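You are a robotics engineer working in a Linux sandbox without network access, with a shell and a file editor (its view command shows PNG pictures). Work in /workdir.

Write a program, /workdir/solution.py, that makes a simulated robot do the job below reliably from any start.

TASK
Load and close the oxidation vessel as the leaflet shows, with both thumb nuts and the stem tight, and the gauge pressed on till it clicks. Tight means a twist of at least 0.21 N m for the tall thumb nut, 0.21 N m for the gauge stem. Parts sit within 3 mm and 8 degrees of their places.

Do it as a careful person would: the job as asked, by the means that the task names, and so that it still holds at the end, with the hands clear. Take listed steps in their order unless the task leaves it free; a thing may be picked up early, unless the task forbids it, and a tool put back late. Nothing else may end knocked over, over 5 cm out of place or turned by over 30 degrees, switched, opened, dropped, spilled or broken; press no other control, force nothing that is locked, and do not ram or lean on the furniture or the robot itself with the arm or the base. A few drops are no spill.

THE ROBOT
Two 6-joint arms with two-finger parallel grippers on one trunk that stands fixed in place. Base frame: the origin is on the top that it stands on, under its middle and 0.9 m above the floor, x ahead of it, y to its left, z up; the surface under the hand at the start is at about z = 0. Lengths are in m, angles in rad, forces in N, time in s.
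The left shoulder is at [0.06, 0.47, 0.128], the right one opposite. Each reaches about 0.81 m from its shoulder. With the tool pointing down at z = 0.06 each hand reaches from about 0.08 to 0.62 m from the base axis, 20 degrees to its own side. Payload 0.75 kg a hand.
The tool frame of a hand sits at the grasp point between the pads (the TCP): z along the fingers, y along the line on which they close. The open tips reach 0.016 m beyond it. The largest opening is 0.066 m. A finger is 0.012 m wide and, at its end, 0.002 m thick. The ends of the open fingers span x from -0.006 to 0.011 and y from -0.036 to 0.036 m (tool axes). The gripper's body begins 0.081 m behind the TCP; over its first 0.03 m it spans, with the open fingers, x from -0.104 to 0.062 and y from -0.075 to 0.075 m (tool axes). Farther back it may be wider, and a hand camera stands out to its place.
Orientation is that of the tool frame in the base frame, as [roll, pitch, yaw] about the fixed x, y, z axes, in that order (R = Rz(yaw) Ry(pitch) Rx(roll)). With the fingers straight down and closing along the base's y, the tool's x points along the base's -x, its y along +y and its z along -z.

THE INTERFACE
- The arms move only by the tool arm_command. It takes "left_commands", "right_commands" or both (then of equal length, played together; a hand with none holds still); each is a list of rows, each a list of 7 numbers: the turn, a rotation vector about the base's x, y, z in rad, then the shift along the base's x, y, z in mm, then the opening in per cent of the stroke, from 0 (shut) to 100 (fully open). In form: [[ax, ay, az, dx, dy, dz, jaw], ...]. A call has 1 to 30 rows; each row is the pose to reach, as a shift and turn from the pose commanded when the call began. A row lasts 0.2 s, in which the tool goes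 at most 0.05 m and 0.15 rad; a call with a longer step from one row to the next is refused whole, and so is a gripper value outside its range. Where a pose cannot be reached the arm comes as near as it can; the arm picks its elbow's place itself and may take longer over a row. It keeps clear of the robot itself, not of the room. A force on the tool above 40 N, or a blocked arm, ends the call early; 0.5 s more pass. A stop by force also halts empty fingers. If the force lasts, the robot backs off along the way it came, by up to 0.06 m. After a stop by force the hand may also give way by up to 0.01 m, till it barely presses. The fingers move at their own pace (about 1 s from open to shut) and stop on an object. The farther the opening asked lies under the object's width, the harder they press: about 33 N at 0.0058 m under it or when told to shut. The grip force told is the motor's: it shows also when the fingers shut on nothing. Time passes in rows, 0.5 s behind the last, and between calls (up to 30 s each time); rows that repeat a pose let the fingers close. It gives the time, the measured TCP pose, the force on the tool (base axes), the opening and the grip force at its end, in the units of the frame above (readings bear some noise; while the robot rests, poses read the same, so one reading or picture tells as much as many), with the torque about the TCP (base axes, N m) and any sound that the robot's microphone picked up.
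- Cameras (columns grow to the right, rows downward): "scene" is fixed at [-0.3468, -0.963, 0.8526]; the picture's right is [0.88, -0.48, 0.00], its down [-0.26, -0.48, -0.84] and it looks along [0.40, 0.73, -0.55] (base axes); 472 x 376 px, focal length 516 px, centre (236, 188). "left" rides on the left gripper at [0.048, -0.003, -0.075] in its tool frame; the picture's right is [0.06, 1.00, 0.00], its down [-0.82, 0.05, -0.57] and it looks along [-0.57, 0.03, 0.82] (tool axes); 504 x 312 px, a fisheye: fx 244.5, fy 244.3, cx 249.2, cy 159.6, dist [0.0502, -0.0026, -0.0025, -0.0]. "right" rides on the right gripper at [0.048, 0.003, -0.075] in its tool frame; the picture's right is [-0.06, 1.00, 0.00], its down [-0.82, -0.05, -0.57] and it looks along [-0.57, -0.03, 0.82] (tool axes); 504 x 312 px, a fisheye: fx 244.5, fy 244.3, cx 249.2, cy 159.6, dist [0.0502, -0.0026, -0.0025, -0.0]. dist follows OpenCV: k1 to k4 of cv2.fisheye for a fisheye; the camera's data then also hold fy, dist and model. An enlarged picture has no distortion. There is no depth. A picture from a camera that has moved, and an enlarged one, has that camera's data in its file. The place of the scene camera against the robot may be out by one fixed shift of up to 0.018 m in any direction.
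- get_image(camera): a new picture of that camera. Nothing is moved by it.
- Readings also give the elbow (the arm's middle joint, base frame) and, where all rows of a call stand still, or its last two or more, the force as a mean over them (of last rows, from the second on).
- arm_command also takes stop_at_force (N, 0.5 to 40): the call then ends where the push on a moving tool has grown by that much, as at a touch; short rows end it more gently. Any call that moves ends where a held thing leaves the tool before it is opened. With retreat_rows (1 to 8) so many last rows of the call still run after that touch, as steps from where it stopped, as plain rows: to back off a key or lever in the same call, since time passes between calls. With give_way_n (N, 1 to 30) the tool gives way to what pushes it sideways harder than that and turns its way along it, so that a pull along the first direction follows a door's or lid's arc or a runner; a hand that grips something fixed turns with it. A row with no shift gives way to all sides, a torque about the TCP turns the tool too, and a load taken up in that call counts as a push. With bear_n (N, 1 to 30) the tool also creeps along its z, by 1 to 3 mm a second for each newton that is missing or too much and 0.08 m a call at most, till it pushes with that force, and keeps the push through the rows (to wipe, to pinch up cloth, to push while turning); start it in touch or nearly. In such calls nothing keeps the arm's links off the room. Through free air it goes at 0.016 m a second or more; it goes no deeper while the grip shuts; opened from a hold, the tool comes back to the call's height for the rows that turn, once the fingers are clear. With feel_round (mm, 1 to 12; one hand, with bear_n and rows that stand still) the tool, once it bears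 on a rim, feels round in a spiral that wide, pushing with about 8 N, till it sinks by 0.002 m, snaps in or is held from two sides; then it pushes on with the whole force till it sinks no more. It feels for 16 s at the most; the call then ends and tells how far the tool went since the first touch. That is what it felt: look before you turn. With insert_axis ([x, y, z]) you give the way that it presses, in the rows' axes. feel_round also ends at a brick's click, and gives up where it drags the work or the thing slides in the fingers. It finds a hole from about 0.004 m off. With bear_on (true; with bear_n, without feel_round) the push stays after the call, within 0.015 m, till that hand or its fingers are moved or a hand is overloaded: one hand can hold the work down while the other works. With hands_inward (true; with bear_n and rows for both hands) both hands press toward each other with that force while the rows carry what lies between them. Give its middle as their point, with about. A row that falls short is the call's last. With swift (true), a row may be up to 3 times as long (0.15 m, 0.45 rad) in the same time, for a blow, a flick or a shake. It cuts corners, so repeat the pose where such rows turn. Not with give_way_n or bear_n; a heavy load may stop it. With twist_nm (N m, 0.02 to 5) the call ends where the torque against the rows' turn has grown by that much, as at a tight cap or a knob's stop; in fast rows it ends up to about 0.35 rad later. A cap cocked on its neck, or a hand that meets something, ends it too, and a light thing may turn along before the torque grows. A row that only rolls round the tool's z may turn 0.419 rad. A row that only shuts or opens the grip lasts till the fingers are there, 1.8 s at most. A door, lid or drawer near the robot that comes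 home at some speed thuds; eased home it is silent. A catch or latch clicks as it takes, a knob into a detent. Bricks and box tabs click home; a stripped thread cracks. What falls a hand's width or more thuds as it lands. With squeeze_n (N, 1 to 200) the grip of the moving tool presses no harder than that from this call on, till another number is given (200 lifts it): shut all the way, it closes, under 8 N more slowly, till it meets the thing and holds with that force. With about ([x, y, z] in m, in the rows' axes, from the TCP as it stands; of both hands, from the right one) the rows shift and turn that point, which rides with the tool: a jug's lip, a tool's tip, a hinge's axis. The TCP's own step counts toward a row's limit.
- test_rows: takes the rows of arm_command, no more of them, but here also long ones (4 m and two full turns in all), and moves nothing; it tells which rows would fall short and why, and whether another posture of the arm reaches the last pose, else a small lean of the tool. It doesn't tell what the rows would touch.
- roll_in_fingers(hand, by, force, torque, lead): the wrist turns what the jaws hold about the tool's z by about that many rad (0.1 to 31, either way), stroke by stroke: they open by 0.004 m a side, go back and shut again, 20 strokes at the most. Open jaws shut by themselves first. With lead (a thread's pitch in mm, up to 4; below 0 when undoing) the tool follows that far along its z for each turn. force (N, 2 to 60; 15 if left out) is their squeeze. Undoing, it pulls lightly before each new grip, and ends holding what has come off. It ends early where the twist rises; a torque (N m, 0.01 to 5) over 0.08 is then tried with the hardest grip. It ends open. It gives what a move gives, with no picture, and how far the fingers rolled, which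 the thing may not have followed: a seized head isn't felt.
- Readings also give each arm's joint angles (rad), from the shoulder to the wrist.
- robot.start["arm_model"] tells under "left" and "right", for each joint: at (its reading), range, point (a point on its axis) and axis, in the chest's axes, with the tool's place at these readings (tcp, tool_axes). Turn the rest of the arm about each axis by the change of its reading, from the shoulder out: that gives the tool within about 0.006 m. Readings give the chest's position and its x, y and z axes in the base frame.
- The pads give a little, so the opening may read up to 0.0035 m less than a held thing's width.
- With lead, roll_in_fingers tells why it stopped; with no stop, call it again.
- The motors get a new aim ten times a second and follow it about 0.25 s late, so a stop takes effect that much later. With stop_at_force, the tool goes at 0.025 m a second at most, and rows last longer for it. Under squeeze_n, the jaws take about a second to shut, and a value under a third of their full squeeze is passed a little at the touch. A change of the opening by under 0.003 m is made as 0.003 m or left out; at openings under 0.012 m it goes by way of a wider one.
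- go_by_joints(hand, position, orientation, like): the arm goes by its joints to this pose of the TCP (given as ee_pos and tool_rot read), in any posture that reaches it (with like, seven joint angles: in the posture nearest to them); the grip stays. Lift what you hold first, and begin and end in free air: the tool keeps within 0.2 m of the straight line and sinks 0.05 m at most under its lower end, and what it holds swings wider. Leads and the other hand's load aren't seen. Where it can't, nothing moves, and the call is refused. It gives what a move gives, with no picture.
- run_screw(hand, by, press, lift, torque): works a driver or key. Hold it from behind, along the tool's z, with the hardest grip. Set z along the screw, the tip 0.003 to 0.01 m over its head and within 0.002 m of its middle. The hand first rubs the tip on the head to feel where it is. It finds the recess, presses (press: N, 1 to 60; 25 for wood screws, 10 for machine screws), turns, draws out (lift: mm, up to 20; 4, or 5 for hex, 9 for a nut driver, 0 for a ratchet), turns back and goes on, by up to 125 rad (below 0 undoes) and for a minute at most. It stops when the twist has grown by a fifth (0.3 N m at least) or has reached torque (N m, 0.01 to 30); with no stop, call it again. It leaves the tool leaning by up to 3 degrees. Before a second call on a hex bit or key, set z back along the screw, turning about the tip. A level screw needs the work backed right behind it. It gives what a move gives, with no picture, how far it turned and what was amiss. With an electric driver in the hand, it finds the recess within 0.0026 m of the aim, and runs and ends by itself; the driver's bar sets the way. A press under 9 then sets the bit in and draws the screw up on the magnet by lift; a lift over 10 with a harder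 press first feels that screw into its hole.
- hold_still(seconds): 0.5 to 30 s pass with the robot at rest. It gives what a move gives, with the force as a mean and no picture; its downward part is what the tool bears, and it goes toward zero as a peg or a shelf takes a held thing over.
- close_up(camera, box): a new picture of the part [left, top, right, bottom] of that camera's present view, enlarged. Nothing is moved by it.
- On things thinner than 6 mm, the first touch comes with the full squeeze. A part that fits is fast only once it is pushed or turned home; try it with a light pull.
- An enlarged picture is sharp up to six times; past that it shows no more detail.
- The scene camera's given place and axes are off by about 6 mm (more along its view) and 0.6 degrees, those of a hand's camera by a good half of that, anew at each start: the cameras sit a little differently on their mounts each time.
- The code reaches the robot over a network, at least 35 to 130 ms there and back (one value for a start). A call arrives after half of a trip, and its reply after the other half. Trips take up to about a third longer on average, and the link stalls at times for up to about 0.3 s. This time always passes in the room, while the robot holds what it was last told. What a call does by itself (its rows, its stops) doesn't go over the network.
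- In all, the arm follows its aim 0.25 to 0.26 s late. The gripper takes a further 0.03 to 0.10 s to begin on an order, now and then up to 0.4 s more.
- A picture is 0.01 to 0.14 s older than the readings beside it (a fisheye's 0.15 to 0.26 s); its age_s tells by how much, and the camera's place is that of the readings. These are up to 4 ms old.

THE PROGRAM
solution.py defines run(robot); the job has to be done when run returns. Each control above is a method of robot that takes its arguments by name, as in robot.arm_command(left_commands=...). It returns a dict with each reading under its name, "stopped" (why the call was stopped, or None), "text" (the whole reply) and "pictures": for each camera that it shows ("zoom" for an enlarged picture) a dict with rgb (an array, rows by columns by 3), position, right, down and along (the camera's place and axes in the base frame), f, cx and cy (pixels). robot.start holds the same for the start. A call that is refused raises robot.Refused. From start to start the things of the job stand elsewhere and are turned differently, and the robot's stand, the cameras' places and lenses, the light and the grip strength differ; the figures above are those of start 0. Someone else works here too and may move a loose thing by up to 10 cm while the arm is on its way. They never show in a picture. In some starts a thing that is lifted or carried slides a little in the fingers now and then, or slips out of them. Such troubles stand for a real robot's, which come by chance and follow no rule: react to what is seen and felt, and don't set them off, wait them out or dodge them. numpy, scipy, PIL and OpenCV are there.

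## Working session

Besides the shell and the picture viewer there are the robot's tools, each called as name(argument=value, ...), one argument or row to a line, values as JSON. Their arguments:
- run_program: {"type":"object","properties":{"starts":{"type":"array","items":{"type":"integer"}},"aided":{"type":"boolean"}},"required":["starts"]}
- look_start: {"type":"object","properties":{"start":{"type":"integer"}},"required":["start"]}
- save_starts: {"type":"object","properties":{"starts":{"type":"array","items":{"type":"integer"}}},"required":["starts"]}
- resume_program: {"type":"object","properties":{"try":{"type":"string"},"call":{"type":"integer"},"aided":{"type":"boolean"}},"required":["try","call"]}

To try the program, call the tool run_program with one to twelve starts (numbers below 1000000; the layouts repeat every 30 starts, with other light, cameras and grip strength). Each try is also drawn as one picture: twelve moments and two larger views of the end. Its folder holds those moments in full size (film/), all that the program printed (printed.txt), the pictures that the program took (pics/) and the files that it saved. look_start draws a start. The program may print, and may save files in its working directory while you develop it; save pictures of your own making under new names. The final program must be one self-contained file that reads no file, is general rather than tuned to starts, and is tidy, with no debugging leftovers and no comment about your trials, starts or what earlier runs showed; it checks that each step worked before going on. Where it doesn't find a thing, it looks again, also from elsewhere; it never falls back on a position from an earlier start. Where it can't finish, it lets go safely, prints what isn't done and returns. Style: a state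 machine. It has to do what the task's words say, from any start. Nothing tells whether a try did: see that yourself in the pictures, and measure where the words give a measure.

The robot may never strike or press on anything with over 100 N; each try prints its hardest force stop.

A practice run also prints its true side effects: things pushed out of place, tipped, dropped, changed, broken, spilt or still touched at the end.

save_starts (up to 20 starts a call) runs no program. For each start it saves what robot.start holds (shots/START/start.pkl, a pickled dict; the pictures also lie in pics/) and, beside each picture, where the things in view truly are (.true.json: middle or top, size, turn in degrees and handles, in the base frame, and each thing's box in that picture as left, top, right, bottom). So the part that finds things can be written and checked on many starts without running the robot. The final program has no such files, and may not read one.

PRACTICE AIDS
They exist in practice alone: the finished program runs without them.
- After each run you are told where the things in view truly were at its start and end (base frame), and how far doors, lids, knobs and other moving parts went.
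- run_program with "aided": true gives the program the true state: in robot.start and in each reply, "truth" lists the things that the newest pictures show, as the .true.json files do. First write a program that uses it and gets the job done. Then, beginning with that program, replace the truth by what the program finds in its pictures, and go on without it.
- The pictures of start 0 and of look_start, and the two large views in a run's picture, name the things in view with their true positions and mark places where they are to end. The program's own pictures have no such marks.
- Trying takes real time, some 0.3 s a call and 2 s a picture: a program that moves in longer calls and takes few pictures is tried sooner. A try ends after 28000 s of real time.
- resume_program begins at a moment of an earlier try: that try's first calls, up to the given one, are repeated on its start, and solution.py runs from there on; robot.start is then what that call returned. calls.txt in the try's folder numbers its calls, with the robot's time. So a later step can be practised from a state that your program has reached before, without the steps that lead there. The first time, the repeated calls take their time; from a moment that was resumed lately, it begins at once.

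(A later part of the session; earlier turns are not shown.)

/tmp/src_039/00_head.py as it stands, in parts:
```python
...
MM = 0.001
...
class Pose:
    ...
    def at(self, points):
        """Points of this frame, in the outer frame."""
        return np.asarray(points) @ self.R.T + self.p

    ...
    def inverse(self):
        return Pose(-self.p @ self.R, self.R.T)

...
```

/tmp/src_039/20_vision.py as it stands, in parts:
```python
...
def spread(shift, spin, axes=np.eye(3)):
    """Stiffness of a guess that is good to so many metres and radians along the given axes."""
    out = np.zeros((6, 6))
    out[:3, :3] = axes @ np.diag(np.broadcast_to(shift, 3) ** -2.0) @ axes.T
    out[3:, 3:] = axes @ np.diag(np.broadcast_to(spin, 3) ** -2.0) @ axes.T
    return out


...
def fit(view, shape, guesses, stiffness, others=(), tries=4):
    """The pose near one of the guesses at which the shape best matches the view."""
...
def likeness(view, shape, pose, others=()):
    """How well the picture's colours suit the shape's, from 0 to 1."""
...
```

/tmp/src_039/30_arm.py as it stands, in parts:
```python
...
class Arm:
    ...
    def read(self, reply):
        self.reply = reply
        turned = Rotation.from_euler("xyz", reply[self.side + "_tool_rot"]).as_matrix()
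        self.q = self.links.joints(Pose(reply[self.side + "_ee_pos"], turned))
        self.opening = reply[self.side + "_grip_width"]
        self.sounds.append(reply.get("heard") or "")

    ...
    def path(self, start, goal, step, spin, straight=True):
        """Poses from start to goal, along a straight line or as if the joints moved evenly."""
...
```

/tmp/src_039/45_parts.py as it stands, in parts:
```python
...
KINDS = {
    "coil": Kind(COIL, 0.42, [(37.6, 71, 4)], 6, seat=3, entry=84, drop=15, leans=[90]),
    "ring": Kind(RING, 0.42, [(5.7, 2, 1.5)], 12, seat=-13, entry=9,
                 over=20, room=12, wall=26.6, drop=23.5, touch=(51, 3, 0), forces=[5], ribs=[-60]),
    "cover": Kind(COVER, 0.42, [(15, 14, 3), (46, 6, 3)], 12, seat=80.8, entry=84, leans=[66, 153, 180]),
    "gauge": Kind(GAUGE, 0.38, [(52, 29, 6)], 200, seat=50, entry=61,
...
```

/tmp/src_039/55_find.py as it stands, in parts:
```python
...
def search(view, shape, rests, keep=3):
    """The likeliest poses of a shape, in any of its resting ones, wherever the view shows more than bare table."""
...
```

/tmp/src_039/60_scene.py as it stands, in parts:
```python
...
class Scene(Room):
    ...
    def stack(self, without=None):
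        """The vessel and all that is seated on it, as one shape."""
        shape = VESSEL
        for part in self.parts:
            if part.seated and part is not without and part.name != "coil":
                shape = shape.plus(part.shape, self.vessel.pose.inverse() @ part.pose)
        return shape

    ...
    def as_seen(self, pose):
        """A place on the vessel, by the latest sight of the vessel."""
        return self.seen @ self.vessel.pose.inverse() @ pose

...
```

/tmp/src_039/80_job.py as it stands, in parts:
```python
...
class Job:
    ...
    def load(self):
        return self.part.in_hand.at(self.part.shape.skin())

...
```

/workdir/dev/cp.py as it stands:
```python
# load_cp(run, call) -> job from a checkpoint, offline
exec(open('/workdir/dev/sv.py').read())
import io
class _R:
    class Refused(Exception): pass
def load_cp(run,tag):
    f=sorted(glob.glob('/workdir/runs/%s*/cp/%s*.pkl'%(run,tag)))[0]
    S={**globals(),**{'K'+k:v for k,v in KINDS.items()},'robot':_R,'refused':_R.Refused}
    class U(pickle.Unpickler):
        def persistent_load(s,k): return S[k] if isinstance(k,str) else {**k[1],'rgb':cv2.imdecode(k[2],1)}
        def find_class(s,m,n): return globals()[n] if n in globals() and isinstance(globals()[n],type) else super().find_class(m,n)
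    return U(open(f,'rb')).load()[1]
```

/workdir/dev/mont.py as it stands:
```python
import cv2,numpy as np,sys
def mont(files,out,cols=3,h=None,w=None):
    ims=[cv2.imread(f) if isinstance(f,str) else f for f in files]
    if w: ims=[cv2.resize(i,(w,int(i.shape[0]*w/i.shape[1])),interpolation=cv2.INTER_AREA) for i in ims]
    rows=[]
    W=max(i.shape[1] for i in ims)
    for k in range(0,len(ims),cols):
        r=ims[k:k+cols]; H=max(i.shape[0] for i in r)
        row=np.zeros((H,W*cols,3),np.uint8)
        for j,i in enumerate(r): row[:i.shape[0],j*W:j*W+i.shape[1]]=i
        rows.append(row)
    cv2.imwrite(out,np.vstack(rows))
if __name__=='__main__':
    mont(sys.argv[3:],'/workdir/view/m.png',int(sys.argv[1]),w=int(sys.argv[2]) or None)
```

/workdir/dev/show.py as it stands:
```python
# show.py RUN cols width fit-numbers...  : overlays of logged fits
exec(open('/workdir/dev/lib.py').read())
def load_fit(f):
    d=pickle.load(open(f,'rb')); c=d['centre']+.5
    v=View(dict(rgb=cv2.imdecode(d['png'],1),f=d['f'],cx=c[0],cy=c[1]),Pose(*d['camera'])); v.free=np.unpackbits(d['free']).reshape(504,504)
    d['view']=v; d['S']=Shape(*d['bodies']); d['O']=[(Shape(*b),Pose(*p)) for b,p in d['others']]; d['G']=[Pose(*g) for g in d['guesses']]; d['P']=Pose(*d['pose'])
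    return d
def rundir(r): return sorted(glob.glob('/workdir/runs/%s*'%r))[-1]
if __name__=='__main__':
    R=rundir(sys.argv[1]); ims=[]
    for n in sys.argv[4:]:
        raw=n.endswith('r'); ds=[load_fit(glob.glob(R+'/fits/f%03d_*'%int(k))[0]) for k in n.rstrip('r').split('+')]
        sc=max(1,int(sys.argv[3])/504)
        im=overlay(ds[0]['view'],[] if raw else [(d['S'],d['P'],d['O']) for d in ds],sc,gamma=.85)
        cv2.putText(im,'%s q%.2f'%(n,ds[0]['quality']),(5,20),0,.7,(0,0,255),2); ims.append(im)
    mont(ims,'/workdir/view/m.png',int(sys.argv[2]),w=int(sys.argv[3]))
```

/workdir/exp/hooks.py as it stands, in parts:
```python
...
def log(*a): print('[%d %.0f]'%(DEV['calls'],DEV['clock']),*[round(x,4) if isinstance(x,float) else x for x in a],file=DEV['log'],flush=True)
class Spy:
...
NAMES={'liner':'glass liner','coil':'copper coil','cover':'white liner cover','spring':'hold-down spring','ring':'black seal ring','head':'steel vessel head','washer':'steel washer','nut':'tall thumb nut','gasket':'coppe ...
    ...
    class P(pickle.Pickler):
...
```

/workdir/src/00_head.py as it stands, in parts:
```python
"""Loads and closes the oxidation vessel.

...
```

```bash
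cd /workdir; W=200 dev/lg 039_start60 195 222 "^fit|approach" | head -50
```

```text
[198 392] f126_RING q 0.62 n 371 p [242.6 -27.5 114.9] d [0. 0. 0.] lean 0.1
[198 392] f127_RING q 0.62 n 372 p [242.6 -27.5 114.9] d [0. 0. 0.] lean 0.1
[198 392] f128_mix q 0.46 n 865 p [241.1 -27.2 0.7] d [0.1 -0.3 0.4] lean 0.6
[198 392] miss [-0.49 -0.47 0.61] [-0.07 0.13 -0. ]
[198 392] STATE insert ring left
[200 393] f129_RING q 0.62 n 363 p [242.1 -27.4 111.3] d [-0. -0. -0.] lean 0.2
[200 393] f130_RING q 0.62 n 363 p [242.1 -27.4 111.3] d [-0. -0. -0.] lean 0.2
[200 393] f131_mix q 0.46 n 856 p [240.8 -26.6 -0.8] d [-0.5 0.4 -1.4] lean 0.7
[200 393] lowered [0.77 0.07 24.25] wanted 23.6993 0.2436 [1.3, -1.0, 1.9]
[200 393] TRUTH insert ring [([0.241, -0.03, 0.115], 1, 0.112, 93.0)]
[200 393] STATE release ring left
[203 398] STATE check ring left
[204 398] f132_mix q 0.41 n 1559 p [240.8 -28.2 -0.6] d [-0.1 -1.3 0.2] lean 0.4
[204 398] f133_RING q 0.48 n 329 p [240.2 -28.9 90.2] d [-1.1 -0.3 3. ] lean 0.7
[204 398] f134_RING q 0.77 n 468 p [241.5 -28.2 101.6] d [0.4 0.9 14.3] lean 20.7
[204 398] inspect ring 0.7671 True [0.49 -0.17 14.37] 20.7957
[204 398] f135_COVER q 0.60 n 538 p [241.3 -28.6 100.1] d [0. 0. -0.1] lean 0.5
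[204 398] f136_COVER q 0.59 n 536 p [241.3 -28.6 100.1] d [0. 0. -0.1] lean 0.5
[204 398] inspect cover 0.5966 True [0.03 -0.01 -0.06] 0.0967
[204 398] f137_SPRING q 0.50 n 260 p [241.8 -29.5 108.4] d [0.4 -0.8 -0.8] lean 0.3
[204 398] f138_SPRING q 0.50 n 260 p [241.7 -29.5 108.1] d [0.3 -0.8 -1.1] lean 0.6
[204 398] inspect spring 0.4987 True [-0.79 -0.43 -0.81] 0.1953
[204 398] TROUBLE check the ring is not home [([0.24, -0.03, 0.105], 21, 0.09, 94.0)]
[204 398] STATE recover ring left
[204 398] STATE plan ring left
[205 405] PLAN 0.93 right (51, 3, 0) tilt 0 [1.19 0.92 1.14 -0.03 1.36 1.51] None
[205 405] STATE reach ring right
[208 411] f139_mix q 0.35 n 1552 p [240.9 -28.9 0.9] d [0.3 -1.9 0.9] lean 0.4
[210 415] f140_mix q 0.38 n 1541 p [240.8 -28. 1.6] d [0.1 0.6 0.7] lean 0.7
[210 415] grasp miss [0.28 0. 31.31] 0.0295
[212 417] f141_mix q 0.26 n 1495 p [241.3 -27.8 1. ] d [0.6 0.9 -0.5] lean 0.4
[212 417] grasp depth [-0.11 0.41 22.04]
[213 419] STOP arm_command stopped in row 4 (right hand): the force on the tool passed its limit at 45 N (the readings are from after the stop); the commanded pose is now the measured one
[213 419] NOTE arm_command stopped in row 4 (right hand) the force on the tool passed its limit at 45 N (the readings are from after the stop); the commanded pose is now the measured one
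[214 419] f142_mix q 0.41 n 1505 p [241.2 -28.6 5. ] d [-0.6 -1.4 3.9] lean 0.6
[214 419] grasp depth [0.36 1.54 6.39]
[216 420] f143_mix q 0.53 n 1273 p [240.7 -28. 1.6] d [-0.3 0.6 -3.4] lean 0.6
[216 420] grasp depth [0.8 -0.94 10.59]
[216 420] TROUBLE reach the fingers do not get round the ring [([0.24, -0.03, 0.09], 0, 0.088, 93.0)]
[216 420] STATE recover ring right
[219 425] STATE check ring right
[220 425] f144_mix q 0.57 n 1624 p [240.7 -28.1 1.6] d [-0.1 -0.1 0.1] lean 0.6
[220 425] f145_RING q 0.85 n 264 p [241.3 -28.2 88.5] d [0.7 0.8 -0.9] lean 0.6
[220 425] inspect ring 0.8511 True [0.83 -0.72 -0.96] 0.4558
[220 425] f146_COVER q 0.72 n 614 p [240.6 -29.3 102.3] d [0.1 -0. -0.1] lean 0.7
[220 425] inspect cover 0.7168 True [-0.03 -0.02 -0.13] 0.5915
[220 425] f147_SPRING q 0.72 n 283 p [240.4 -29.8 110.2] d [-0.3 -0.4 -1.2] lean 0.8
[220 425] inspect spring 0.7192 True [-0.51 0.17 -1.21] 0.9462
[220 425] TRUTH check ring [([0.24, -0.03, 0.09], 0, 0.088, 93.0)]
[220 425] STATE plan head right
```

```bash
cd /workdir; python3 - <<'E'
import glob,re,numpy as np,collections
D=collections.defaultdict(list)
for f in sorted(glob.glob('runs/03[0-9]_start*/log.txt')):
    part=None;seq=None;grip=None
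    for l in open(f):
        m=re.search(r'PLAN \S+ \w+ (\(.*?\))',l)
        if m: grip=m.group(1)
        m=re.search(r'STATE (\w+) (\w+)',l)
        if m:
            if seq and len(seq)>1: D[(part,g)].append((f.split('/')[1],seq,m.group(1)))
            seq=[] if m.group(1)=='reach' else None; part=m.group(2); g=grip
        if seq is None: continue
        m=re.search(r'grasp (miss|depth) \[(.*?)\]',l)
        if m:
            v=[float(x) for x in m.group(2).split()]
            if m.group(1)=='miss': seq[:]=[v[2]]
            else: seq.append(v[2])
for k,v in D.items():
    a=np.array([s[1] for _,s,_ in v]); print(k,len(v),np.percentile(a,[0,10,50,90,100]).round(1),[(r,s,n) for r,s,n in v if s[1]>7][:6])
E
```

```text
('liner', '(46, 78, 6)') 33 [-1.  -0.4  1.   2.3  5.4] []
('ring', '(5.7, 2, 1.5)') 27 [0.2 0.2 0.8 1.7 8.5] [('033_start51', [9.2, 8.53, 8.34, 8.79], 'recover')]
('head', '(56, 26, 10)') 36 [-0.7 -0.2  0.8  1.4  1.9] []
('coil', '(37.6, 71, 4)') 26 [-1.  -0.8  0.7  1.3  1.7] []
('cover', '(15, 14, 3)') 20 [-0.1  0.4  0.8  1.6  3. ] []
('spring', '(22.4, 11, 4)') 21 [-0.7 -0.4  1.7  3.7  4.3] []
('ring', '(51, 3, 0)') 15 [-0.5  0.7  1.6  7.2 22. ] [('039_start60', [31.31, 22.04, 6.39, 10.59], 'recover'), ('039_start84', [30.46, 7.79, 5.26, 2.58], 'press')]
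('washer', '(20, 1, 3.5)') 42 [-1.  -0.1  1.   2.4  3.8] []
('nut', '(27.8, 34, 4)') 210 [-8.8 -1.2  0.7  1.9  3.4] []
('gasket', '(24, 1, 3.5)') 20 [-1.8  0.4  0.9  1.6  3.3] []
('stem', '(18.5, 54, 4)') 28 [-1.1 -0.2  0.8  2.   3.4] []
('stem', '(27.6, 10, 4)') 72 [-7.4 -1.8  1.1  2.5  4.9] []
('gauge', '(52, 29, 6)') 26 [-0.9 -0.6  0.7  1.7  1.9] []
('gauge', '(0, 38.5, 0)') 18 [0.9 1.5 1.9 2.8 3. ] []
('cover', '(46, 6, 3)') 4 [-1.   0.8  5.1  7.9  9.1] [('033_start42', [28.71, 9.1, 9.38, 9.37], 'recover')]
('washer', '(20, 1, 2.3)') 5 [ 2.4  2.9  8.9 10.  10. ] [('033_start42', [9.77, 8.94, 8.78, 8.32], 'recover'), ('033_start42', [11.16, 9.94, 8.94, 8.75], 'recover'), ('033_start43', [9.68, 9.96, 10.53, 10.61], 'recover')]
('stem', '(16, 8, -7)') 1 [1. 1. 1. 1. 1.] []
('nut', '(40, 20, 3)') 5 [-0.1  0.2  0.9  1.2  1.4] []
('gasket', '(24, 1, 2.3)') 2 [-0.6  0.1  2.8  5.5  6.2] []
('gasket', None) 8 [0.9 1.  1.1 2.3 2.3] []
('ring', None) 3 [0.7 0.7 1.  1.2 1.3] []
('gasket', '(24, 1, 1)') 2 [-2.2 -1.6  1.   3.6  4.3] []
```

```bash
cd /workdir; export OMP_NUM_THREADS=1 OPENBLAS_NUM_THREADS=1; python3 dev/show.py 039_start60 4 400 134r 140r 141r 142r
```

```text
(no output)
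```

View /workdir/view/m.png

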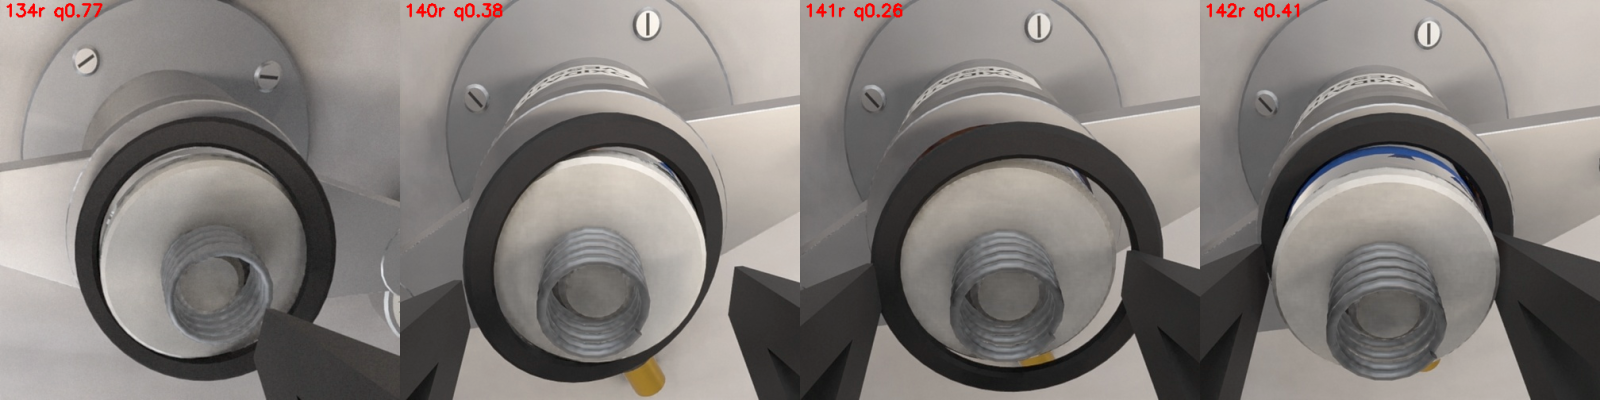

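```bash
cd /workdir; cat dev/sv.py | head -30; cat dev/lib.py | head -40; ls runs/039_start58/pics | sed -n '1,6p;200,204p'; cat runs/039_start58/pics/$(ls runs/039_start58/pics | grep zoom.json | sed -n 50p)| head -30; du -sh runs; df -h /workdir | tail -1
```

```text
# helpers: load a saved survey (runs 022-024) into the current classes
exec(open('/workdir/dev/lib.py').read()); os.chdir('/tmp')
if 'log' not in globals():
    def log(*a):
        if os.environ.get('V'): print(*a)
NAMES={'liner':'glass liner','coil':'copper coil','cover':'white liner cover','spring':'hold-down spring','ring':'black seal ring','head':'steel vessel head','washer':'steel washer','nut':'tall thumb nut','gasket':'copper gasket','stem':'gauge stem','gauge':'pressure gauge'}
def calfile(k): return sorted(glob.glob('/workdir/runs/02[234]_start%d/snaps.pkl'%k))[-1].replace('snaps','cp_cal')
def load_scene(k):
    calls,S,D,_=pickle.load(open(calfile(k),'rb'))
    class R: start=S
    arms=[Arm(R,s,[]) for s in('left','right')]
    def un(d):
        if d[0]=='Pic': return {**d[1],'rgb':cv2.imdecode(d[1]['rgb'],1)}
        return Pose(d[1],d[2]) if d[0]=='Pose' else arms[d[1]=='right'] if d[0]=='Arm' else [un(y) for y in d[1]] if d[0]=='L' else d[1]
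    for a,d in zip(arms,D[3:5]):
        for key in('mount','errors'): setattr(a,key,un(d[key]))
    sc=Scene(arms); sc.vessel.pose=un(D[2]['pose']); sc.shots=un(D[0]['shots']); T={}
    for side,box,seen in pickle.load(open(calfile(k).replace('cp_cal','snaps'),'rb')):
        for nm,ts in seen.items():
            for t in ts:
                L=T.setdefault(nm,[])
                if not any(np.linalg.norm(np.subtract(t['centre'],u['centre']))<.01 for u in L): L.append(t)
    sc.truth=T
    return sc
def load_found(k):
    sc=load_scene(k); P,B,L,_=pickle.load(open('/workdir/cal/found%d.pkl'%k,'rb'))
    for p,(pose,rib) in zip(sc.parts,P): p.pose=p.last_seen=pose and Pose(*pose); p.rib_heading=rib
    for b,pose in zip(sc.boards,B): b.pose=pose and Pose(*pose)
    sc.leaflet=Pose(*L); return sc
import pickle,glob,sys,os,json,time
for _f in sorted(glob.glob('/workdir/src/*.py')): exec(compile(open(_f).read(),_f,'exec'))
sys.path.insert(0,'/workdir/dev')
from mont import mont
np.set_printoptions(precision=4,suppress=True,linewidth=200)
def rpy(v): return Rotation.from_euler('xyz',v).as_matrix()
def rawcam(p): return Pose(p['position'],Rotation.from_matrix(np.array([p['right'],p['down'],p['along']]).T).as_matrix())
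def overlay(v,items,sc=1,gamma=1.0,crop=False):
    im=(255*(v.rgb[:,:,::-1]/255.)**gamma).astype(np.uint8)
    im=cv2.resize(im,None,fx=sc,fy=sc,interpolation=cv2.INTER_CUBIC); U=[]
    for k,it in enumerate(items):
        o=Outline(v,*it,spacing=4/sc**.5); U.append(o.pixels)
        for p,w,l in zip(o.pixels,o.warm,o.light):
            x,y=np.round((p+.5)*sc-.5).astype(int)
            cv2.rectangle(im,(x,y),(x,y),(255,0,255) if w else (255,255,0) if l else [(0,230,0),(0,0,255)][k%2],-1)
    if crop and len(np.vstack(U)):
        U=np.vstack(U)*sc; a=np.maximum(U.min(0)-20,0).astype(int); b=(U.max(0)+20).astype(int); im=im[a[1]:b[1],a[0]:b[0]]
    return im
def load_survey(d):
    X=pickle.load(open(d+'/survey.pkl','rb')); S,M,shots=X[:3]
    class R: start=S
    arms={s:Arm(R,s) for s in('left','right')}
    for s,a in arms.items(): a.find_camera([sh for t,sh in shots if t==s])
    if len(X)>3:
        for s,a in arms.items(): a.errors=X[3][s]
    return S,arms,shots,X[4:]
000_left.json
000_left.png
000_right.json
000_right.png
000_scene.json
000_scene.png
286_zoom.png
288_zoom.json
288_zoom.png
290_zoom.json
290_zoom.png
{"position": [0.2644, -0.0241, 0.2116], "right": [-0.8808, 0.4722, -0.0355], "down": [0.383, 0.7546, 0.5329], "along": [0.2783, 0.4558, -0.8455], "f": 546.2, "cx": 242.2, "cy": 399.9, "age_s": 0.194}5.9G	runs
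/dev/vda        252G  7.3G   74G   9% /
```

```bash
cd /workdir; cat > dev/t_check.py <<'E'
# t_check.py START STEP : close and wide fits of present and absent parts in the check pictures -> /tmp/chk_START.pkl
exec(open('/workdir/dev/cp.py').read())
exec(open('/workdir/dev/show.py').read().split('\n',2)[2].split("if __name__")[0])
import re
out=[]
runs=sorted(glob.glob('/workdir/runs/039_start*')+glob.glob('/workdir/runs/03[0-3]_start*'))
for R in runs[int(sys.argv[1])::int(sys.argv[2])]:
    L=open(R+'/log.txt').read()
    for cp in sorted(glob.glob(R+'/cp/*_check_*.pkl')):
        n=int(os.path.basename(cp)[:4]); m=re.search(r'\[%d \d+\] +(f\d+_mix)'%(n+1),L)
        if not m: continue
        try: job=load_cp(os.path.basename(R),'%04d_check'%n)
        except Exception as e: continue
        d=load_fit(R+'/fits/%s.pkl'%m.group(1)); sc=job.scene; sc.seen=d['P']; v=d['view']; p=job.part; k=sc.parts.index(p)
        for q in sc.parts: q.kind=KINDS[q.name]; q.shape=q.kind.shape
        tv=d['truth'].get('oxidation vessel') or [None]
        def test(q):
            seat,others=sc.as_seen(q.seat()),[(sc.stack(q),sc.seen)]
            a=fit(v,q.shape,[seat],spread((MM,MM,1.5*MM+q.kind.thread/2),.02),others)
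            b=fit(v,q.shape,[seat],spread((2.5*MM,2.5*MM,6*MM),(.12,.12,.03)),others,tries=8)
            F=[(f.quality,f.count,*((seat.inverse()@f.pose).p*1000),np.degrees((seat.inverse()@f.pose).lean),likeness(v,q.shape,f.pose,others),f.cost) for f in(a,b)]
            mid=q.seat().at(q.shape.middle); T=d['truth'].get(NAMES[q.name],[])
            t=min(T,key=lambda t:np.linalg.norm(mid-t['centre'])) if T else None
            out.append(dict(run=os.path.basename(R),call=n,fit=m.group(1),name=q.name,own=q is p,F=np.array(F),true=t and ((np.array(t['centre'])-mid)*1000,t['tilt'])))
        test(p)
        if p.name=='ring':
            p.seated,p.pose=True,p.seat()
            for q in sc.parts[2:4]:
                if q.seated: test(q)
        p.seated,p.pose=True,p.seat()
        nxt={0:[1,2],1:[2],2:[3,4],3:[4],4:[5],6:[8],7:[9],9:[10],10:[11],11:[12]}.get(k,[])
        for j in nxt:
            if not sc.parts[j].seated: test(sc.parts[j])
    pickle.dump(out,open('/tmp/chk_%s.pkl'%sys.argv[1],'wb')); print(R,len(out),flush=True)
E
export OMP_NUM_THREADS=1 OPENBLAS_NUM_THREADS=1; (timeout 560 python3 dev/t_check.py 0 2 > /tmp/c0.txt 2>&1 &  timeout 560 python3 dev/t_check.py 1 2 > /tmp/c1.txt 2>&1; wait); tail -3 /tmp/c0.txt /tmp/c1.txt
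```

```text
tail: option used in invalid context -- 3
```

```bash
cd /workdir; tail -n 3 /tmp/c0.txt; tail -n 3 /tmp/c1.txt; cat > dev/t_check2.py <<'E'
import pickle,numpy as np,collections,sys
np.set_printoptions(precision=2,suppress=True,linewidth=200)
D=pickle.load(open('/tmp/chk_0.pkl','rb'))+pickle.load(open('/tmp/chk_1.pkl','rb'))
def cls(d):
    if d['true'] is None: return 'absent'
    off,tilt=d['true']; a=np.hypot(*off[:2])
    if a>30 or off[2]<-25: return 'absent'
    return 'seated' if a<12 and tilt<6 and abs(off[2])<7 else 'off'
if __name__=='__main__':
  for name in sys.argv[1:]:
    for c in('seated','off','absent'):
        S=[d for d in D if d['name']==name and cls(d)==c]
        if not S: continue
        F=np.array([d['F'] for d in S]); print(name,c,len(S))
        for k,lab in((0,'close'),(1,'wide')):
            f=F[:,k]; P=lambda x:np.percentile(x,[0,10,50,90,100])
            print('  ',lab,'q',P(f[:,0]),'like',P(f[:,6]),'z',P(f[:,4]).round(1),'aside',P(np.hypot(f[:,2],f[:,3])).round(1)[2:],'lean',P(f[:,5]).round(0)[2:])
E
python3 dev/t_check2.py liner coil cover spring ring
```

```text
    if not sc.parts[j].seated: test(sc.parts[j])
           ~~~~~~~~^^^
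IndexError: list index out of range
    L=open(R+'/log.txt').read()
      ~~~~^^^^^^^^^^^^^^
FileNotFoundError: [Errno 2] No such file or directory: '/workdir/runs/032_start32/log.txt'
coil seated 11
   close q [0.44 0.45 0.48 0.53 0.56] like [1. 1. 1. 1. 1.] z [-0.5  0.   0.5  1.8  2.8] aside [0.8 1.4 1.8] lean [1. 1. 1.]
   wide q [0.44 0.45 0.48 0.53 0.57] like [1. 1. 1. 1. 1.] z [-0.6 -0.3  0.5  1.9  2.8] aside [0.9 1.6 1.8] lean [1. 1. 1.]
coil off 1
   close q [0.52 0.52 0.52 0.52 0.52] like [1. 1. 1. 1. 1.] z [0.7 0.7 0.7 0.7 0.7] aside [1.9 1.9 1.9] lean [1. 1. 1.]
   wide q [0.52 0.52 0.52 0.52 0.52] like [1. 1. 1. 1. 1.] z [0.7 0.7 0.7 0.7 0.7] aside [2. 2. 2.] lean [1. 1. 1.]
cover seated 22
   close q [0.35 0.5  0.6  0.7  0.71] like [0.82 0.98 1.   1.   1.  ] z [-1.1 -0.5  0.   0.8  1.2] aside [0.4 1.  1.6] lean [1. 1. 1.]
   wide q [0.49 0.52 0.61 0.7  0.71] like [0.82 0.98 1.   1.   1.  ] z [-3.4 -0.8 -0.1  0.9  1.2] aside [0.5 1.4 1.6] lean [1. 1. 1.]
cover off 2
   close q [0.49 0.5  0.54 0.58 0.59] like [1. 1. 1. 1. 1.] z [0.5 0.7 1.7 2.8 3. ] aside [1.2 1.4 1.4] lean [0. 0. 0.]
   wide q [0.45 0.47 0.52 0.58 0.59] like [1. 1. 1. 1. 1.] z [0.5 0.7 1.7 2.6 2.9] aside [1.2 1.4 1.4] lean [1. 2. 3.]
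cover absent 13
   close q [0.34 0.34 0.41 0.52 0.53] like [0.03 0.03 0.05 0.11 0.12] z [-2.8 -2.7 -1.2 -0.   0.9] aside [1.5 1.9 3.5] lean [1. 1. 1.]
   wide q [0.39 0.4  0.45 0.5  0.5 ] like [0.02 0.02 0.02 0.07 0.08] z [-17.7 -15.1  -8.5  -5.3  -4.3] aside [2.  3.4 3.9] lean [1. 2. 3.]
spring seated 23
   close q [0.4  0.4  0.5  0.57 0.63] like [1. 1. 1. 1. 1.] z [-1.3 -1.  -0.6  0.6  1.8] aside [0.8 1.5 1.7] lean [1. 1. 2.]
   wide q [0.43 0.44 0.54 0.63 0.64] like [0.99 1.   1.   1.   1.  ] z [-7.5 -5.  -1.5  0.6  3. ] aside [1.2 3.4 4.9] lean [2. 3. 7.]
spring off 2
   close q [0.4  0.41 0.42 0.44 0.44] like [0.01 0.11 0.51 0.9  1.  ] z [-1.8 -1.7 -1.1 -0.5 -0.4] aside [1.3 2.1 2.3] lean [0. 0. 0.]
   wide q [0.46 0.46 0.48 0.49 0.5 ] like [0.01 0.11 0.51 0.9  1.  ] z [-6.5 -6.5 -6.2 -5.9 -5.8] aside [4.5 6.9 7.5] lean [5. 6. 6.]
spring absent 11
   close q [0.05 0.05 0.08 0.09 0.1 ] like [0.12 0.12 0.17 0.28 0.29] z [-2.1 -1.5 -0.7  0.3  0.6] aside [1.3 2.3 3.3] lean [0. 0. 1.]
   wide q [0.09 0.1  0.12 0.14 0.15] like [0.09 0.09 0.16 0.22 0.32] z [-8.9 -7.6 -5.6 -0.9 -0.9] aside [2.7 3.3 3.6] lean [2. 4. 5.]
ring seated 8
   close q [0.72 0.77 0.81 0.86 0.9 ] like [1. 1. 1. 1. 1.] z [-1.7 -1.4 -1.  -0.2  0.2] aside [1.  1.3 1.7] lean [1. 1. 1.]
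   wide q [0.75 0.79 0.83 0.88 0.92] like [1. 1. 1. 1. 1.] z [-1.7 -1.4 -1.  -0.2  0.3] aside [1.  1.3 1.8] lean [2. 2. 3.]
ring off 4
   close q [0.33 0.35 0.39 0.62 0.71] like [1. 1. 1. 1. 1.] z [1.8 2.  2.6 3.2 3.3] aside [1.3 1.4 1.5] lean [1. 1. 1.]
   wide q [0.45 0.53 0.72 0.74 0.74] like [1. 1. 1. 1. 1.] z [ 2.3  4.3 10.5 12.9 13.2] aside [0.6 0.8 0.9] lean [ 9. 16. 17.]
ring absent 24
   close q [0.11 0.13 0.23 0.33 0.39] like [0.02 0.04 0.08 0.1  0.12] z [-0.5 -0.2  0.4  1.4  1.9] aside [1.4 1.8 2.2] lean [0. 1. 2.]
   wide q [0.26 0.33 0.54 0.72 0.86] like [0.01 0.03 0.12 1.   1.  ] z [-8.  -6.  -3.3  1.5  8.5] aside [1.  2.1 4.4] lean [ 5.  8. 14.]
```

```bash
cd /workdir; sed -i "s/if not sc.parts\[j\].seated: test/if j<len(sc.parts) and not sc.parts[j].seated: test/; s#glob.glob('/workdir/runs/03\[0-3\]_start\*'))#glob.glob('/workdir/runs/03[0-3]_start*')); runs=[r for r in runs[::-1] if os.path.exists(r+'/log.txt')]#" dev/t_check.py; export OMP_NUM_THREADS=1 OPENBLAS_NUM_THREADS=1; (timeout 570 python3 dev/t_check.py 0 2 > /tmp/c0.txt 2>&1 &  timeout 570 python3 dev/t_check.py 1 2 > /tmp/c1.txt 2>&1; wait); tail -n 2 /tmp/c0.txt; tail -n 2 /tmp/c1.txt; python3 dev/t_check2.py liner coil cover spring ring head washer nut gasket stem gauge
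```

```text
/workdir/runs/031_start32 568
/workdir/runs/030_start48 584
/workdir/runs/031_start34 524
/workdir/runs/031_start31 541
coil seated 33
   close q [0.35 0.41 0.48 0.64 0.75] like [0.14 1.   1.   1.   1.  ] z [-2.  -0.7  0.7  2.   2.8] aside [1.2 1.9 2.6] lean [0. 1. 1.]
   wide q [0.44 0.45 0.49 0.59 0.76] like [0.19 1.   1.   1.   1.  ] z [-6.6 -1.8  0.5  1.8  3.4] aside [1.4 3.2 4.6] lean [1. 2. 3.]
coil off 2
   close q [0.41 0.42 0.47 0.51 0.52] like [1. 1. 1. 1. 1.] z [0.7 0.7 0.9 1.  1.1] aside [2.  2.1 2.2] lean [1. 1. 1.]
   wide q [0.46 0.47 0.49 0.52 0.52] like [1. 1. 1. 1. 1.] z [0.7 0.7 0.7 0.7 0.7] aside [3.  3.8 3.9] lean [1. 2. 2.]
coil absent 1
   close q [0.03 0.03 0.03 0.03 0.03] like [0.05 0.05 0.05 0.05 0.05] z [0.8 0.8 0.8 0.8 0.8] aside [1. 1. 1.] lean [1. 1. 1.]
   wide q [0.04 0.04 0.04 0.04 0.04] like [0.05 0.05 0.05 0.05 0.05] z [2.6 2.6 2.6 2.6 2.6] aside [1. 1. 1.] lean [1. 1. 1.]
cover seated 68
   close q [0.35 0.54 0.62 0.72 0.79] like [0.16 0.95 1.   1.   1.  ] z [-1.1 -0.5  0.   1.1  2.3] aside [0.3 1.2 1.9] lean [1. 1. 1.]
   wide q [0.47 0.56 0.62 0.72 0.79] like [0.16 0.96 1.   1.   1.  ] z [-3.4 -0.8  0.1  1.1  2.3] aside [0.3 1.3 1.9] lean [1. 1. 1.]
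cover off 2
   close q [0.49 0.5  0.54 0.58 0.59] like [1. 1. 1. 1. 1.] z [0.5 0.7 1.7 2.8 3. ] aside [1.2 1.4 1.4] lean [0. 0. 0.]
   wide q [0.45 0.47 0.52 0.58 0.59] like [1. 1. 1. 1. 1.] z [0.5 0.7 1.7 2.6 2.9] aside [1.2 1.4 1.4] lean [1. 2. 3.]
cover absent 37
   close q [0.33 0.34 0.41 0.52 0.54] like [0.02 0.03 0.05 0.12 0.19] z [-5.1 -3.1 -2.3  0.1  0.9] aside [1.5 1.9 3.5] lean [0. 1. 1.]
   wide q [0.37 0.4  0.45 0.5  0.54] like [0.01 0.02 0.03 0.08 0.19] z [-17.7 -11.   -7.   -3.7   0.8] aside [2.1 4.  6.2] lean [1. 3. 7.]
spring seated 67
   close q [0.35 0.44 0.53 0.63 0.72] like [1. 1. 1. 1. 1.] z [-2.1 -1.1 -0.6  0.3  1.8] aside [0.6 1.1 1.7] lean [0. 1. 2.]
   wide q [0.43 0.48 0.56 0.65 0.73] like [0.99 1.   1.   1.   1.  ] z [-8.7 -4.5 -0.9  0.4  3. ] aside [0.9 3.  5.3] lean [2. 3. 7.]
spring off 2
   close q [0.4  0.41 0.42 0.44 0.44] like [0.01 0.11 0.51 0.9  1.  ] z [-1.8 -1.7 -1.1 -0.5 -0.4] aside [1.3 2.1 2.3] lean [0. 0. 0.]
   wide q [0.46 0.46 0.48 0.49 0.5 ] like [0.01 0.11 0.51 0.9  1.  ] z [-6.5 -6.5 -6.2 -5.9 -5.8] aside [4.5 6.9 7.5] lean [5. 6. 6.]
spring absent 27
   close q [0.03 0.04 0.07 0.09 0.11] like [0.09 0.11 0.17 0.35 0.72] z [-2.1 -1.5 -0.7  0.   0.6] aside [1.6 2.4 3.3] lean [0. 0. 1.]
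   wide q [0.08 0.09 0.12 0.14 0.18] like [0.07 0.09 0.17 0.45 0.8 ] z [-9.5 -8.7 -6.7 -1.3  6.1] aside [ 2.6  3.9 12.5] lean [3. 5. 6.]
ring seated 30
   close q [0.44 0.59 0.8  0.88 0.92] like [1. 1. 1. 1. 1.] z [-1.9 -1.4 -0.8 -0.   1.5] aside [1.  1.6 1.9] lean [1. 1. 1.]
   wide q [0.45 0.59 0.83 0.9  0.93] like [1. 1. 1. 1. 1.] z [-5.3 -3.8 -1.  -0.2  2.4] aside [1.1 1.6 1.9] lean [2. 4. 7.]
ring off 23
   close q [0.17 0.27 0.31 0.48 0.71] like [0.75 0.97 1.   1.   1.  ] z [-1.  -0.8  1.5  2.9  3.4] aside [1.7 2.3 2.7] lean [0. 1. 1.]
   wide q [0.35 0.35 0.47 0.74 0.78] like [1. 1. 1. 1. 1.] z [-6.4 -3.6  9.1 14.2 16.1] aside [0.9 2.6 3.6] lean [12. 18. 21.]
ring absent 56
   close q [0.11 0.16 0.27 0.35 0.39] like [0.02 0.04 0.08 0.12 0.34] z [-1.5 -0.5  0.7  2.2  3.7] aside [1.4 1.7 2.2] lean [0. 1. 2.]
   wide q [0.2  0.33 0.58 0.77 0.88] like [0.01 0.04 0.19 1.   1.  ] z [-8.  -6.2 -4.2  0.4  8.5] aside [1.1 2.2 4.4] lean [ 4.  8. 14.]
head seated 28
   close q [0.51 0.61 0.71 0.75 0.78] like [1. 1. 1. 1. 1.] z [-3.9 -0.9  0.8  1.8  2.1] aside [0.6 0.9 1. ] lean [0. 1. 1.]
   wide q [0.53 0.61 0.71 0.75 0.78] like [1. 1. 1. 1. 1.] z [-4.2 -1.   0.9  1.9  2.2] aside [0.7 0.9 1. ] lean [0. 1. 1.]
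head off 1
   close q [0.65 0.65 0.65 0.65 0.65] like [1. 1. 1. 1. 1.] z [0.8 0.8 0.8 0.8 0.8] aside [3.6 3.6 3.6] lean [0. 0. 0.]
   wide q [0.65 0.65 0.65 0.65 0.65] like [1. 1. 1. 1. 1.] z [0.8 0.8 0.8 0.8 0.8] aside [3.6 3.6 3.6] lean [0. 0. 0.]
head absent 49
   close q [0.14 0.18 0.21 0.25 0.29] like [1. 1. 1. 1. 1.] z [-4.2 -3.5 -1.9  0.1  1.2] aside [1.5 2.3 2.5] lean [1. 1. 2.]
   wide q [0.15 0.18 0.23 0.28 0.3 ] like [1. 1. 1. 1. 1.] z [-14.9 -13.4  -6.5   2.9  11.4] aside [1.1 2.3 6.7] lean [1. 2. 4.]
washer seated 45
   close q [0.39 0.47 0.58 0.74 0.83] like [0.23 0.37 0.71 1.   1.  ] z [-1.  -0.3  0.2  0.7  1.1] aside [0.6 1.2 1.5] lean [0. 0. 0.]
   wide q [0.46 0.51 0.61 0.77 0.86] like [0.23 0.37 0.71 1.   1.  ] z [-1.  -0.2  0.8  2.1  3.3] aside [0.7 1.3 2.1] lean [2. 4. 6.]
washer off 5
   close q [0.19 0.22 0.44 0.56 0.57] like [0.31 0.42 0.67 1.   1.  ] z [-0.8 -0.7  0.1  1.1  1.1] aside [0.6 1.7 1.9] lean [0. 0. 0.]
   wide q [0.25 0.28 0.36 0.64 0.67] like [0.32 0.42 0.69 1.   1.  ] z [-0.9 -0.7 -0.1  1.9  2.1] aside [1.  1.6 1.9] lean [4. 5. 5.]
washer absent 14
   close q [0.   0.   0.13 0.32 0.37] like [0.44 0.69 1.   1.   1.  ] z [-1.1 -1.  -0.2  0.   0. ] aside [0.4 1.1 1.9] lean [0. 0. 0.]
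   wide q [0.   0.   0.   0.34 0.35] like [0.46 0.7  1.   1.   1.  ] z [-2.1 -2.1  0.   0.   8.1] aside [0.  1.8 2. ] lean [0. 1. 2.]
nut seated 188
   close q [0.3  0.38 0.42 0.48 0.68] like [0.35 0.96 1.   1.   1.  ] z [-6.6 -2.6 -0.5  3.4 12. ] aside [0.7 1.3 2.4] lean [1. 1. 1.]
   wide q [0.34 0.38 0.43 0.48 0.69] like [0.35 0.96 1.   1.   1.  ] z [-8.9 -3.1 -0.6  2.9 12.3] aside [0.9 2.3 4.4] lean [1. 2. 6.]
nut off 3
   close q [0.38 0.39 0.4  0.4  0.4 ] like [1. 1. 1. 1. 1.] z [-2.6 -2.4 -1.8 -0.3  0.1] aside [0.6 0.7 0.7] lean [1. 1. 1.]
   wide q [0.38 0.39 0.4  0.4  0.4 ] like [1. 1. 1. 1. 1.] z [-3.3 -3.1 -2.5 -0.5  0.1] aside [0.6 2.2 2.6] lean [1. 3. 3.]
nut absent 59
   close q [0.   0.   0.06 0.17 0.25] like [0.   0.   0.05 1.   1.  ] z [-15.2 -12.7  -3.1   5.7  12.7] aside [1.2 3.4 5.4] lean [0. 1. 2.]
   wide q [0.   0.   0.1  0.2  0.27] like [0.   0.   0.07 1.   1.  ] z [-17.3 -14.1  -3.9   4.2  14.7] aside [3.2 6.4 7.8] lean [ 2.  6. 10.]
gasket seated 24
   close q [0.71 0.78 0.83 0.88 0.89] like [1. 1. 1. 1. 1.] z [-1.9 -1.8 -1.1 -0.8 -0.7] aside [0.5 0.8 1.1] lean [0. 1. 1.]
   wide q [0.73 0.79 0.83 0.9  0.93] like [1. 1. 1. 1. 1.] z [-2.  -1.8 -1.2 -0.8 -0.7] aside [0.6 1.  1.4] lean [1. 2. 8.]
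gasket off 13
   close q [0.03 0.03 0.23 0.65 0.82] like [0.06 0.07 1.   1.   1.  ] z [-0.9 -0.2  0.1  2.2  4.9] aside [1.6 3.4 3.4] lean [0. 1. 1.]
   wide q [0.   0.04 0.27 0.72 0.87] like [0.06 0.07 1.   1.   1.  ] z [-1.1 -0.8  2.4  4.7  6.1] aside [2.3 3.5 7.5] lean [ 1. 11. 17.]
gasket absent 90
   close q [0.  0.  0.  0.  0.2] like [0.06 1.   1.   1.   1.  ] z [0.  0.  0.  0.  4.2] aside [0.  0.  1.1] lean [0. 0. 0.]
   wide q [0.   0.   0.   0.   0.25] like [0.07 1.   1.   1.   1.  ] z [0.  0.  0.  0.  5.7] aside [0.  0.  0.5] lean [0. 0. 5.]
stem seated 86
   close q [0.45 0.47 0.52 0.59 0.62] like [0.85 0.98 1.   1.   1.  ] z [-3.2  1.1  1.6  2.1  3.1] aside [0.2 0.4 1.8] lean [0. 1. 1.]
   wide q [0.45 0.47 0.52 0.59 0.62] like [0.85 0.98 1.   1.   1.  ] z [-3.2  1.1  1.6  2.1  3. ] aside [0.2 0.4 1.8] lean [0. 1. 1.]
stem off 3
   close q [0.46 0.47 0.5  0.52 0.52] like [0.99 0.99 1.   1.   1.  ] z [1.  1.1 1.4 1.7 1.8] aside [0.1 0.3 0.3] lean [0. 0. 0.]
   wide q [0.46 0.47 0.5  0.52 0.52] like [0.99 0.99 1.   1.   1.  ] z [1.  1.1 1.4 1.7 1.8] aside [0.1 0.3 0.3] lean [0. 0. 0.]
stem absent 40
   close q [0.   0.   0.07 0.19 0.32] like [0.   0.   0.06 1.   1.  ] z [-12.3 -11.2  -3.2   0.    4.8] aside [1.8 2.3 8.3] lean [0. 1. 3.]
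   wide q [0.   0.   0.09 0.19 0.34] like [0.   0.02 0.06 1.   1.  ] z [-16.2 -11.   -1.    4.1   6.2] aside [ 3.   8.6 11.4] lean [ 1.  8. 10.]
gauge seated 50
   close q [0.41 0.72 0.79 0.85 0.88] like [0.94 1.   1.   1.   1.  ] z [0.  0.4 0.9 2.1 3.2] aside [0.3 0.8 1.3] lean [0. 1. 1.]
   wide q [0.41 0.72 0.79 0.85 0.88] like [0.94 1.   1.   1.   1.  ] z [-0.   0.4  0.9  2.2  3.2] aside [0.3 0.8 1.4] lean [0. 1. 1.]
gauge absent 79
   close q [0.   0.04 0.08 0.12 0.14] like [0.1  0.79 1.   1.   1.  ] z [-1.4 -0.8 -0.   1.1  2.7] aside [1.6 2.7 3.7] lean [1. 1. 1.]
   wide q [0.   0.07 0.1  0.15 0.22] like [0.08 0.49 1.   1.   1.  ] z [-17.2 -11.6  -1.7   6.    9.6] aside [ 4.   7.7 10.7] lean [ 2.  5. 10.]
```

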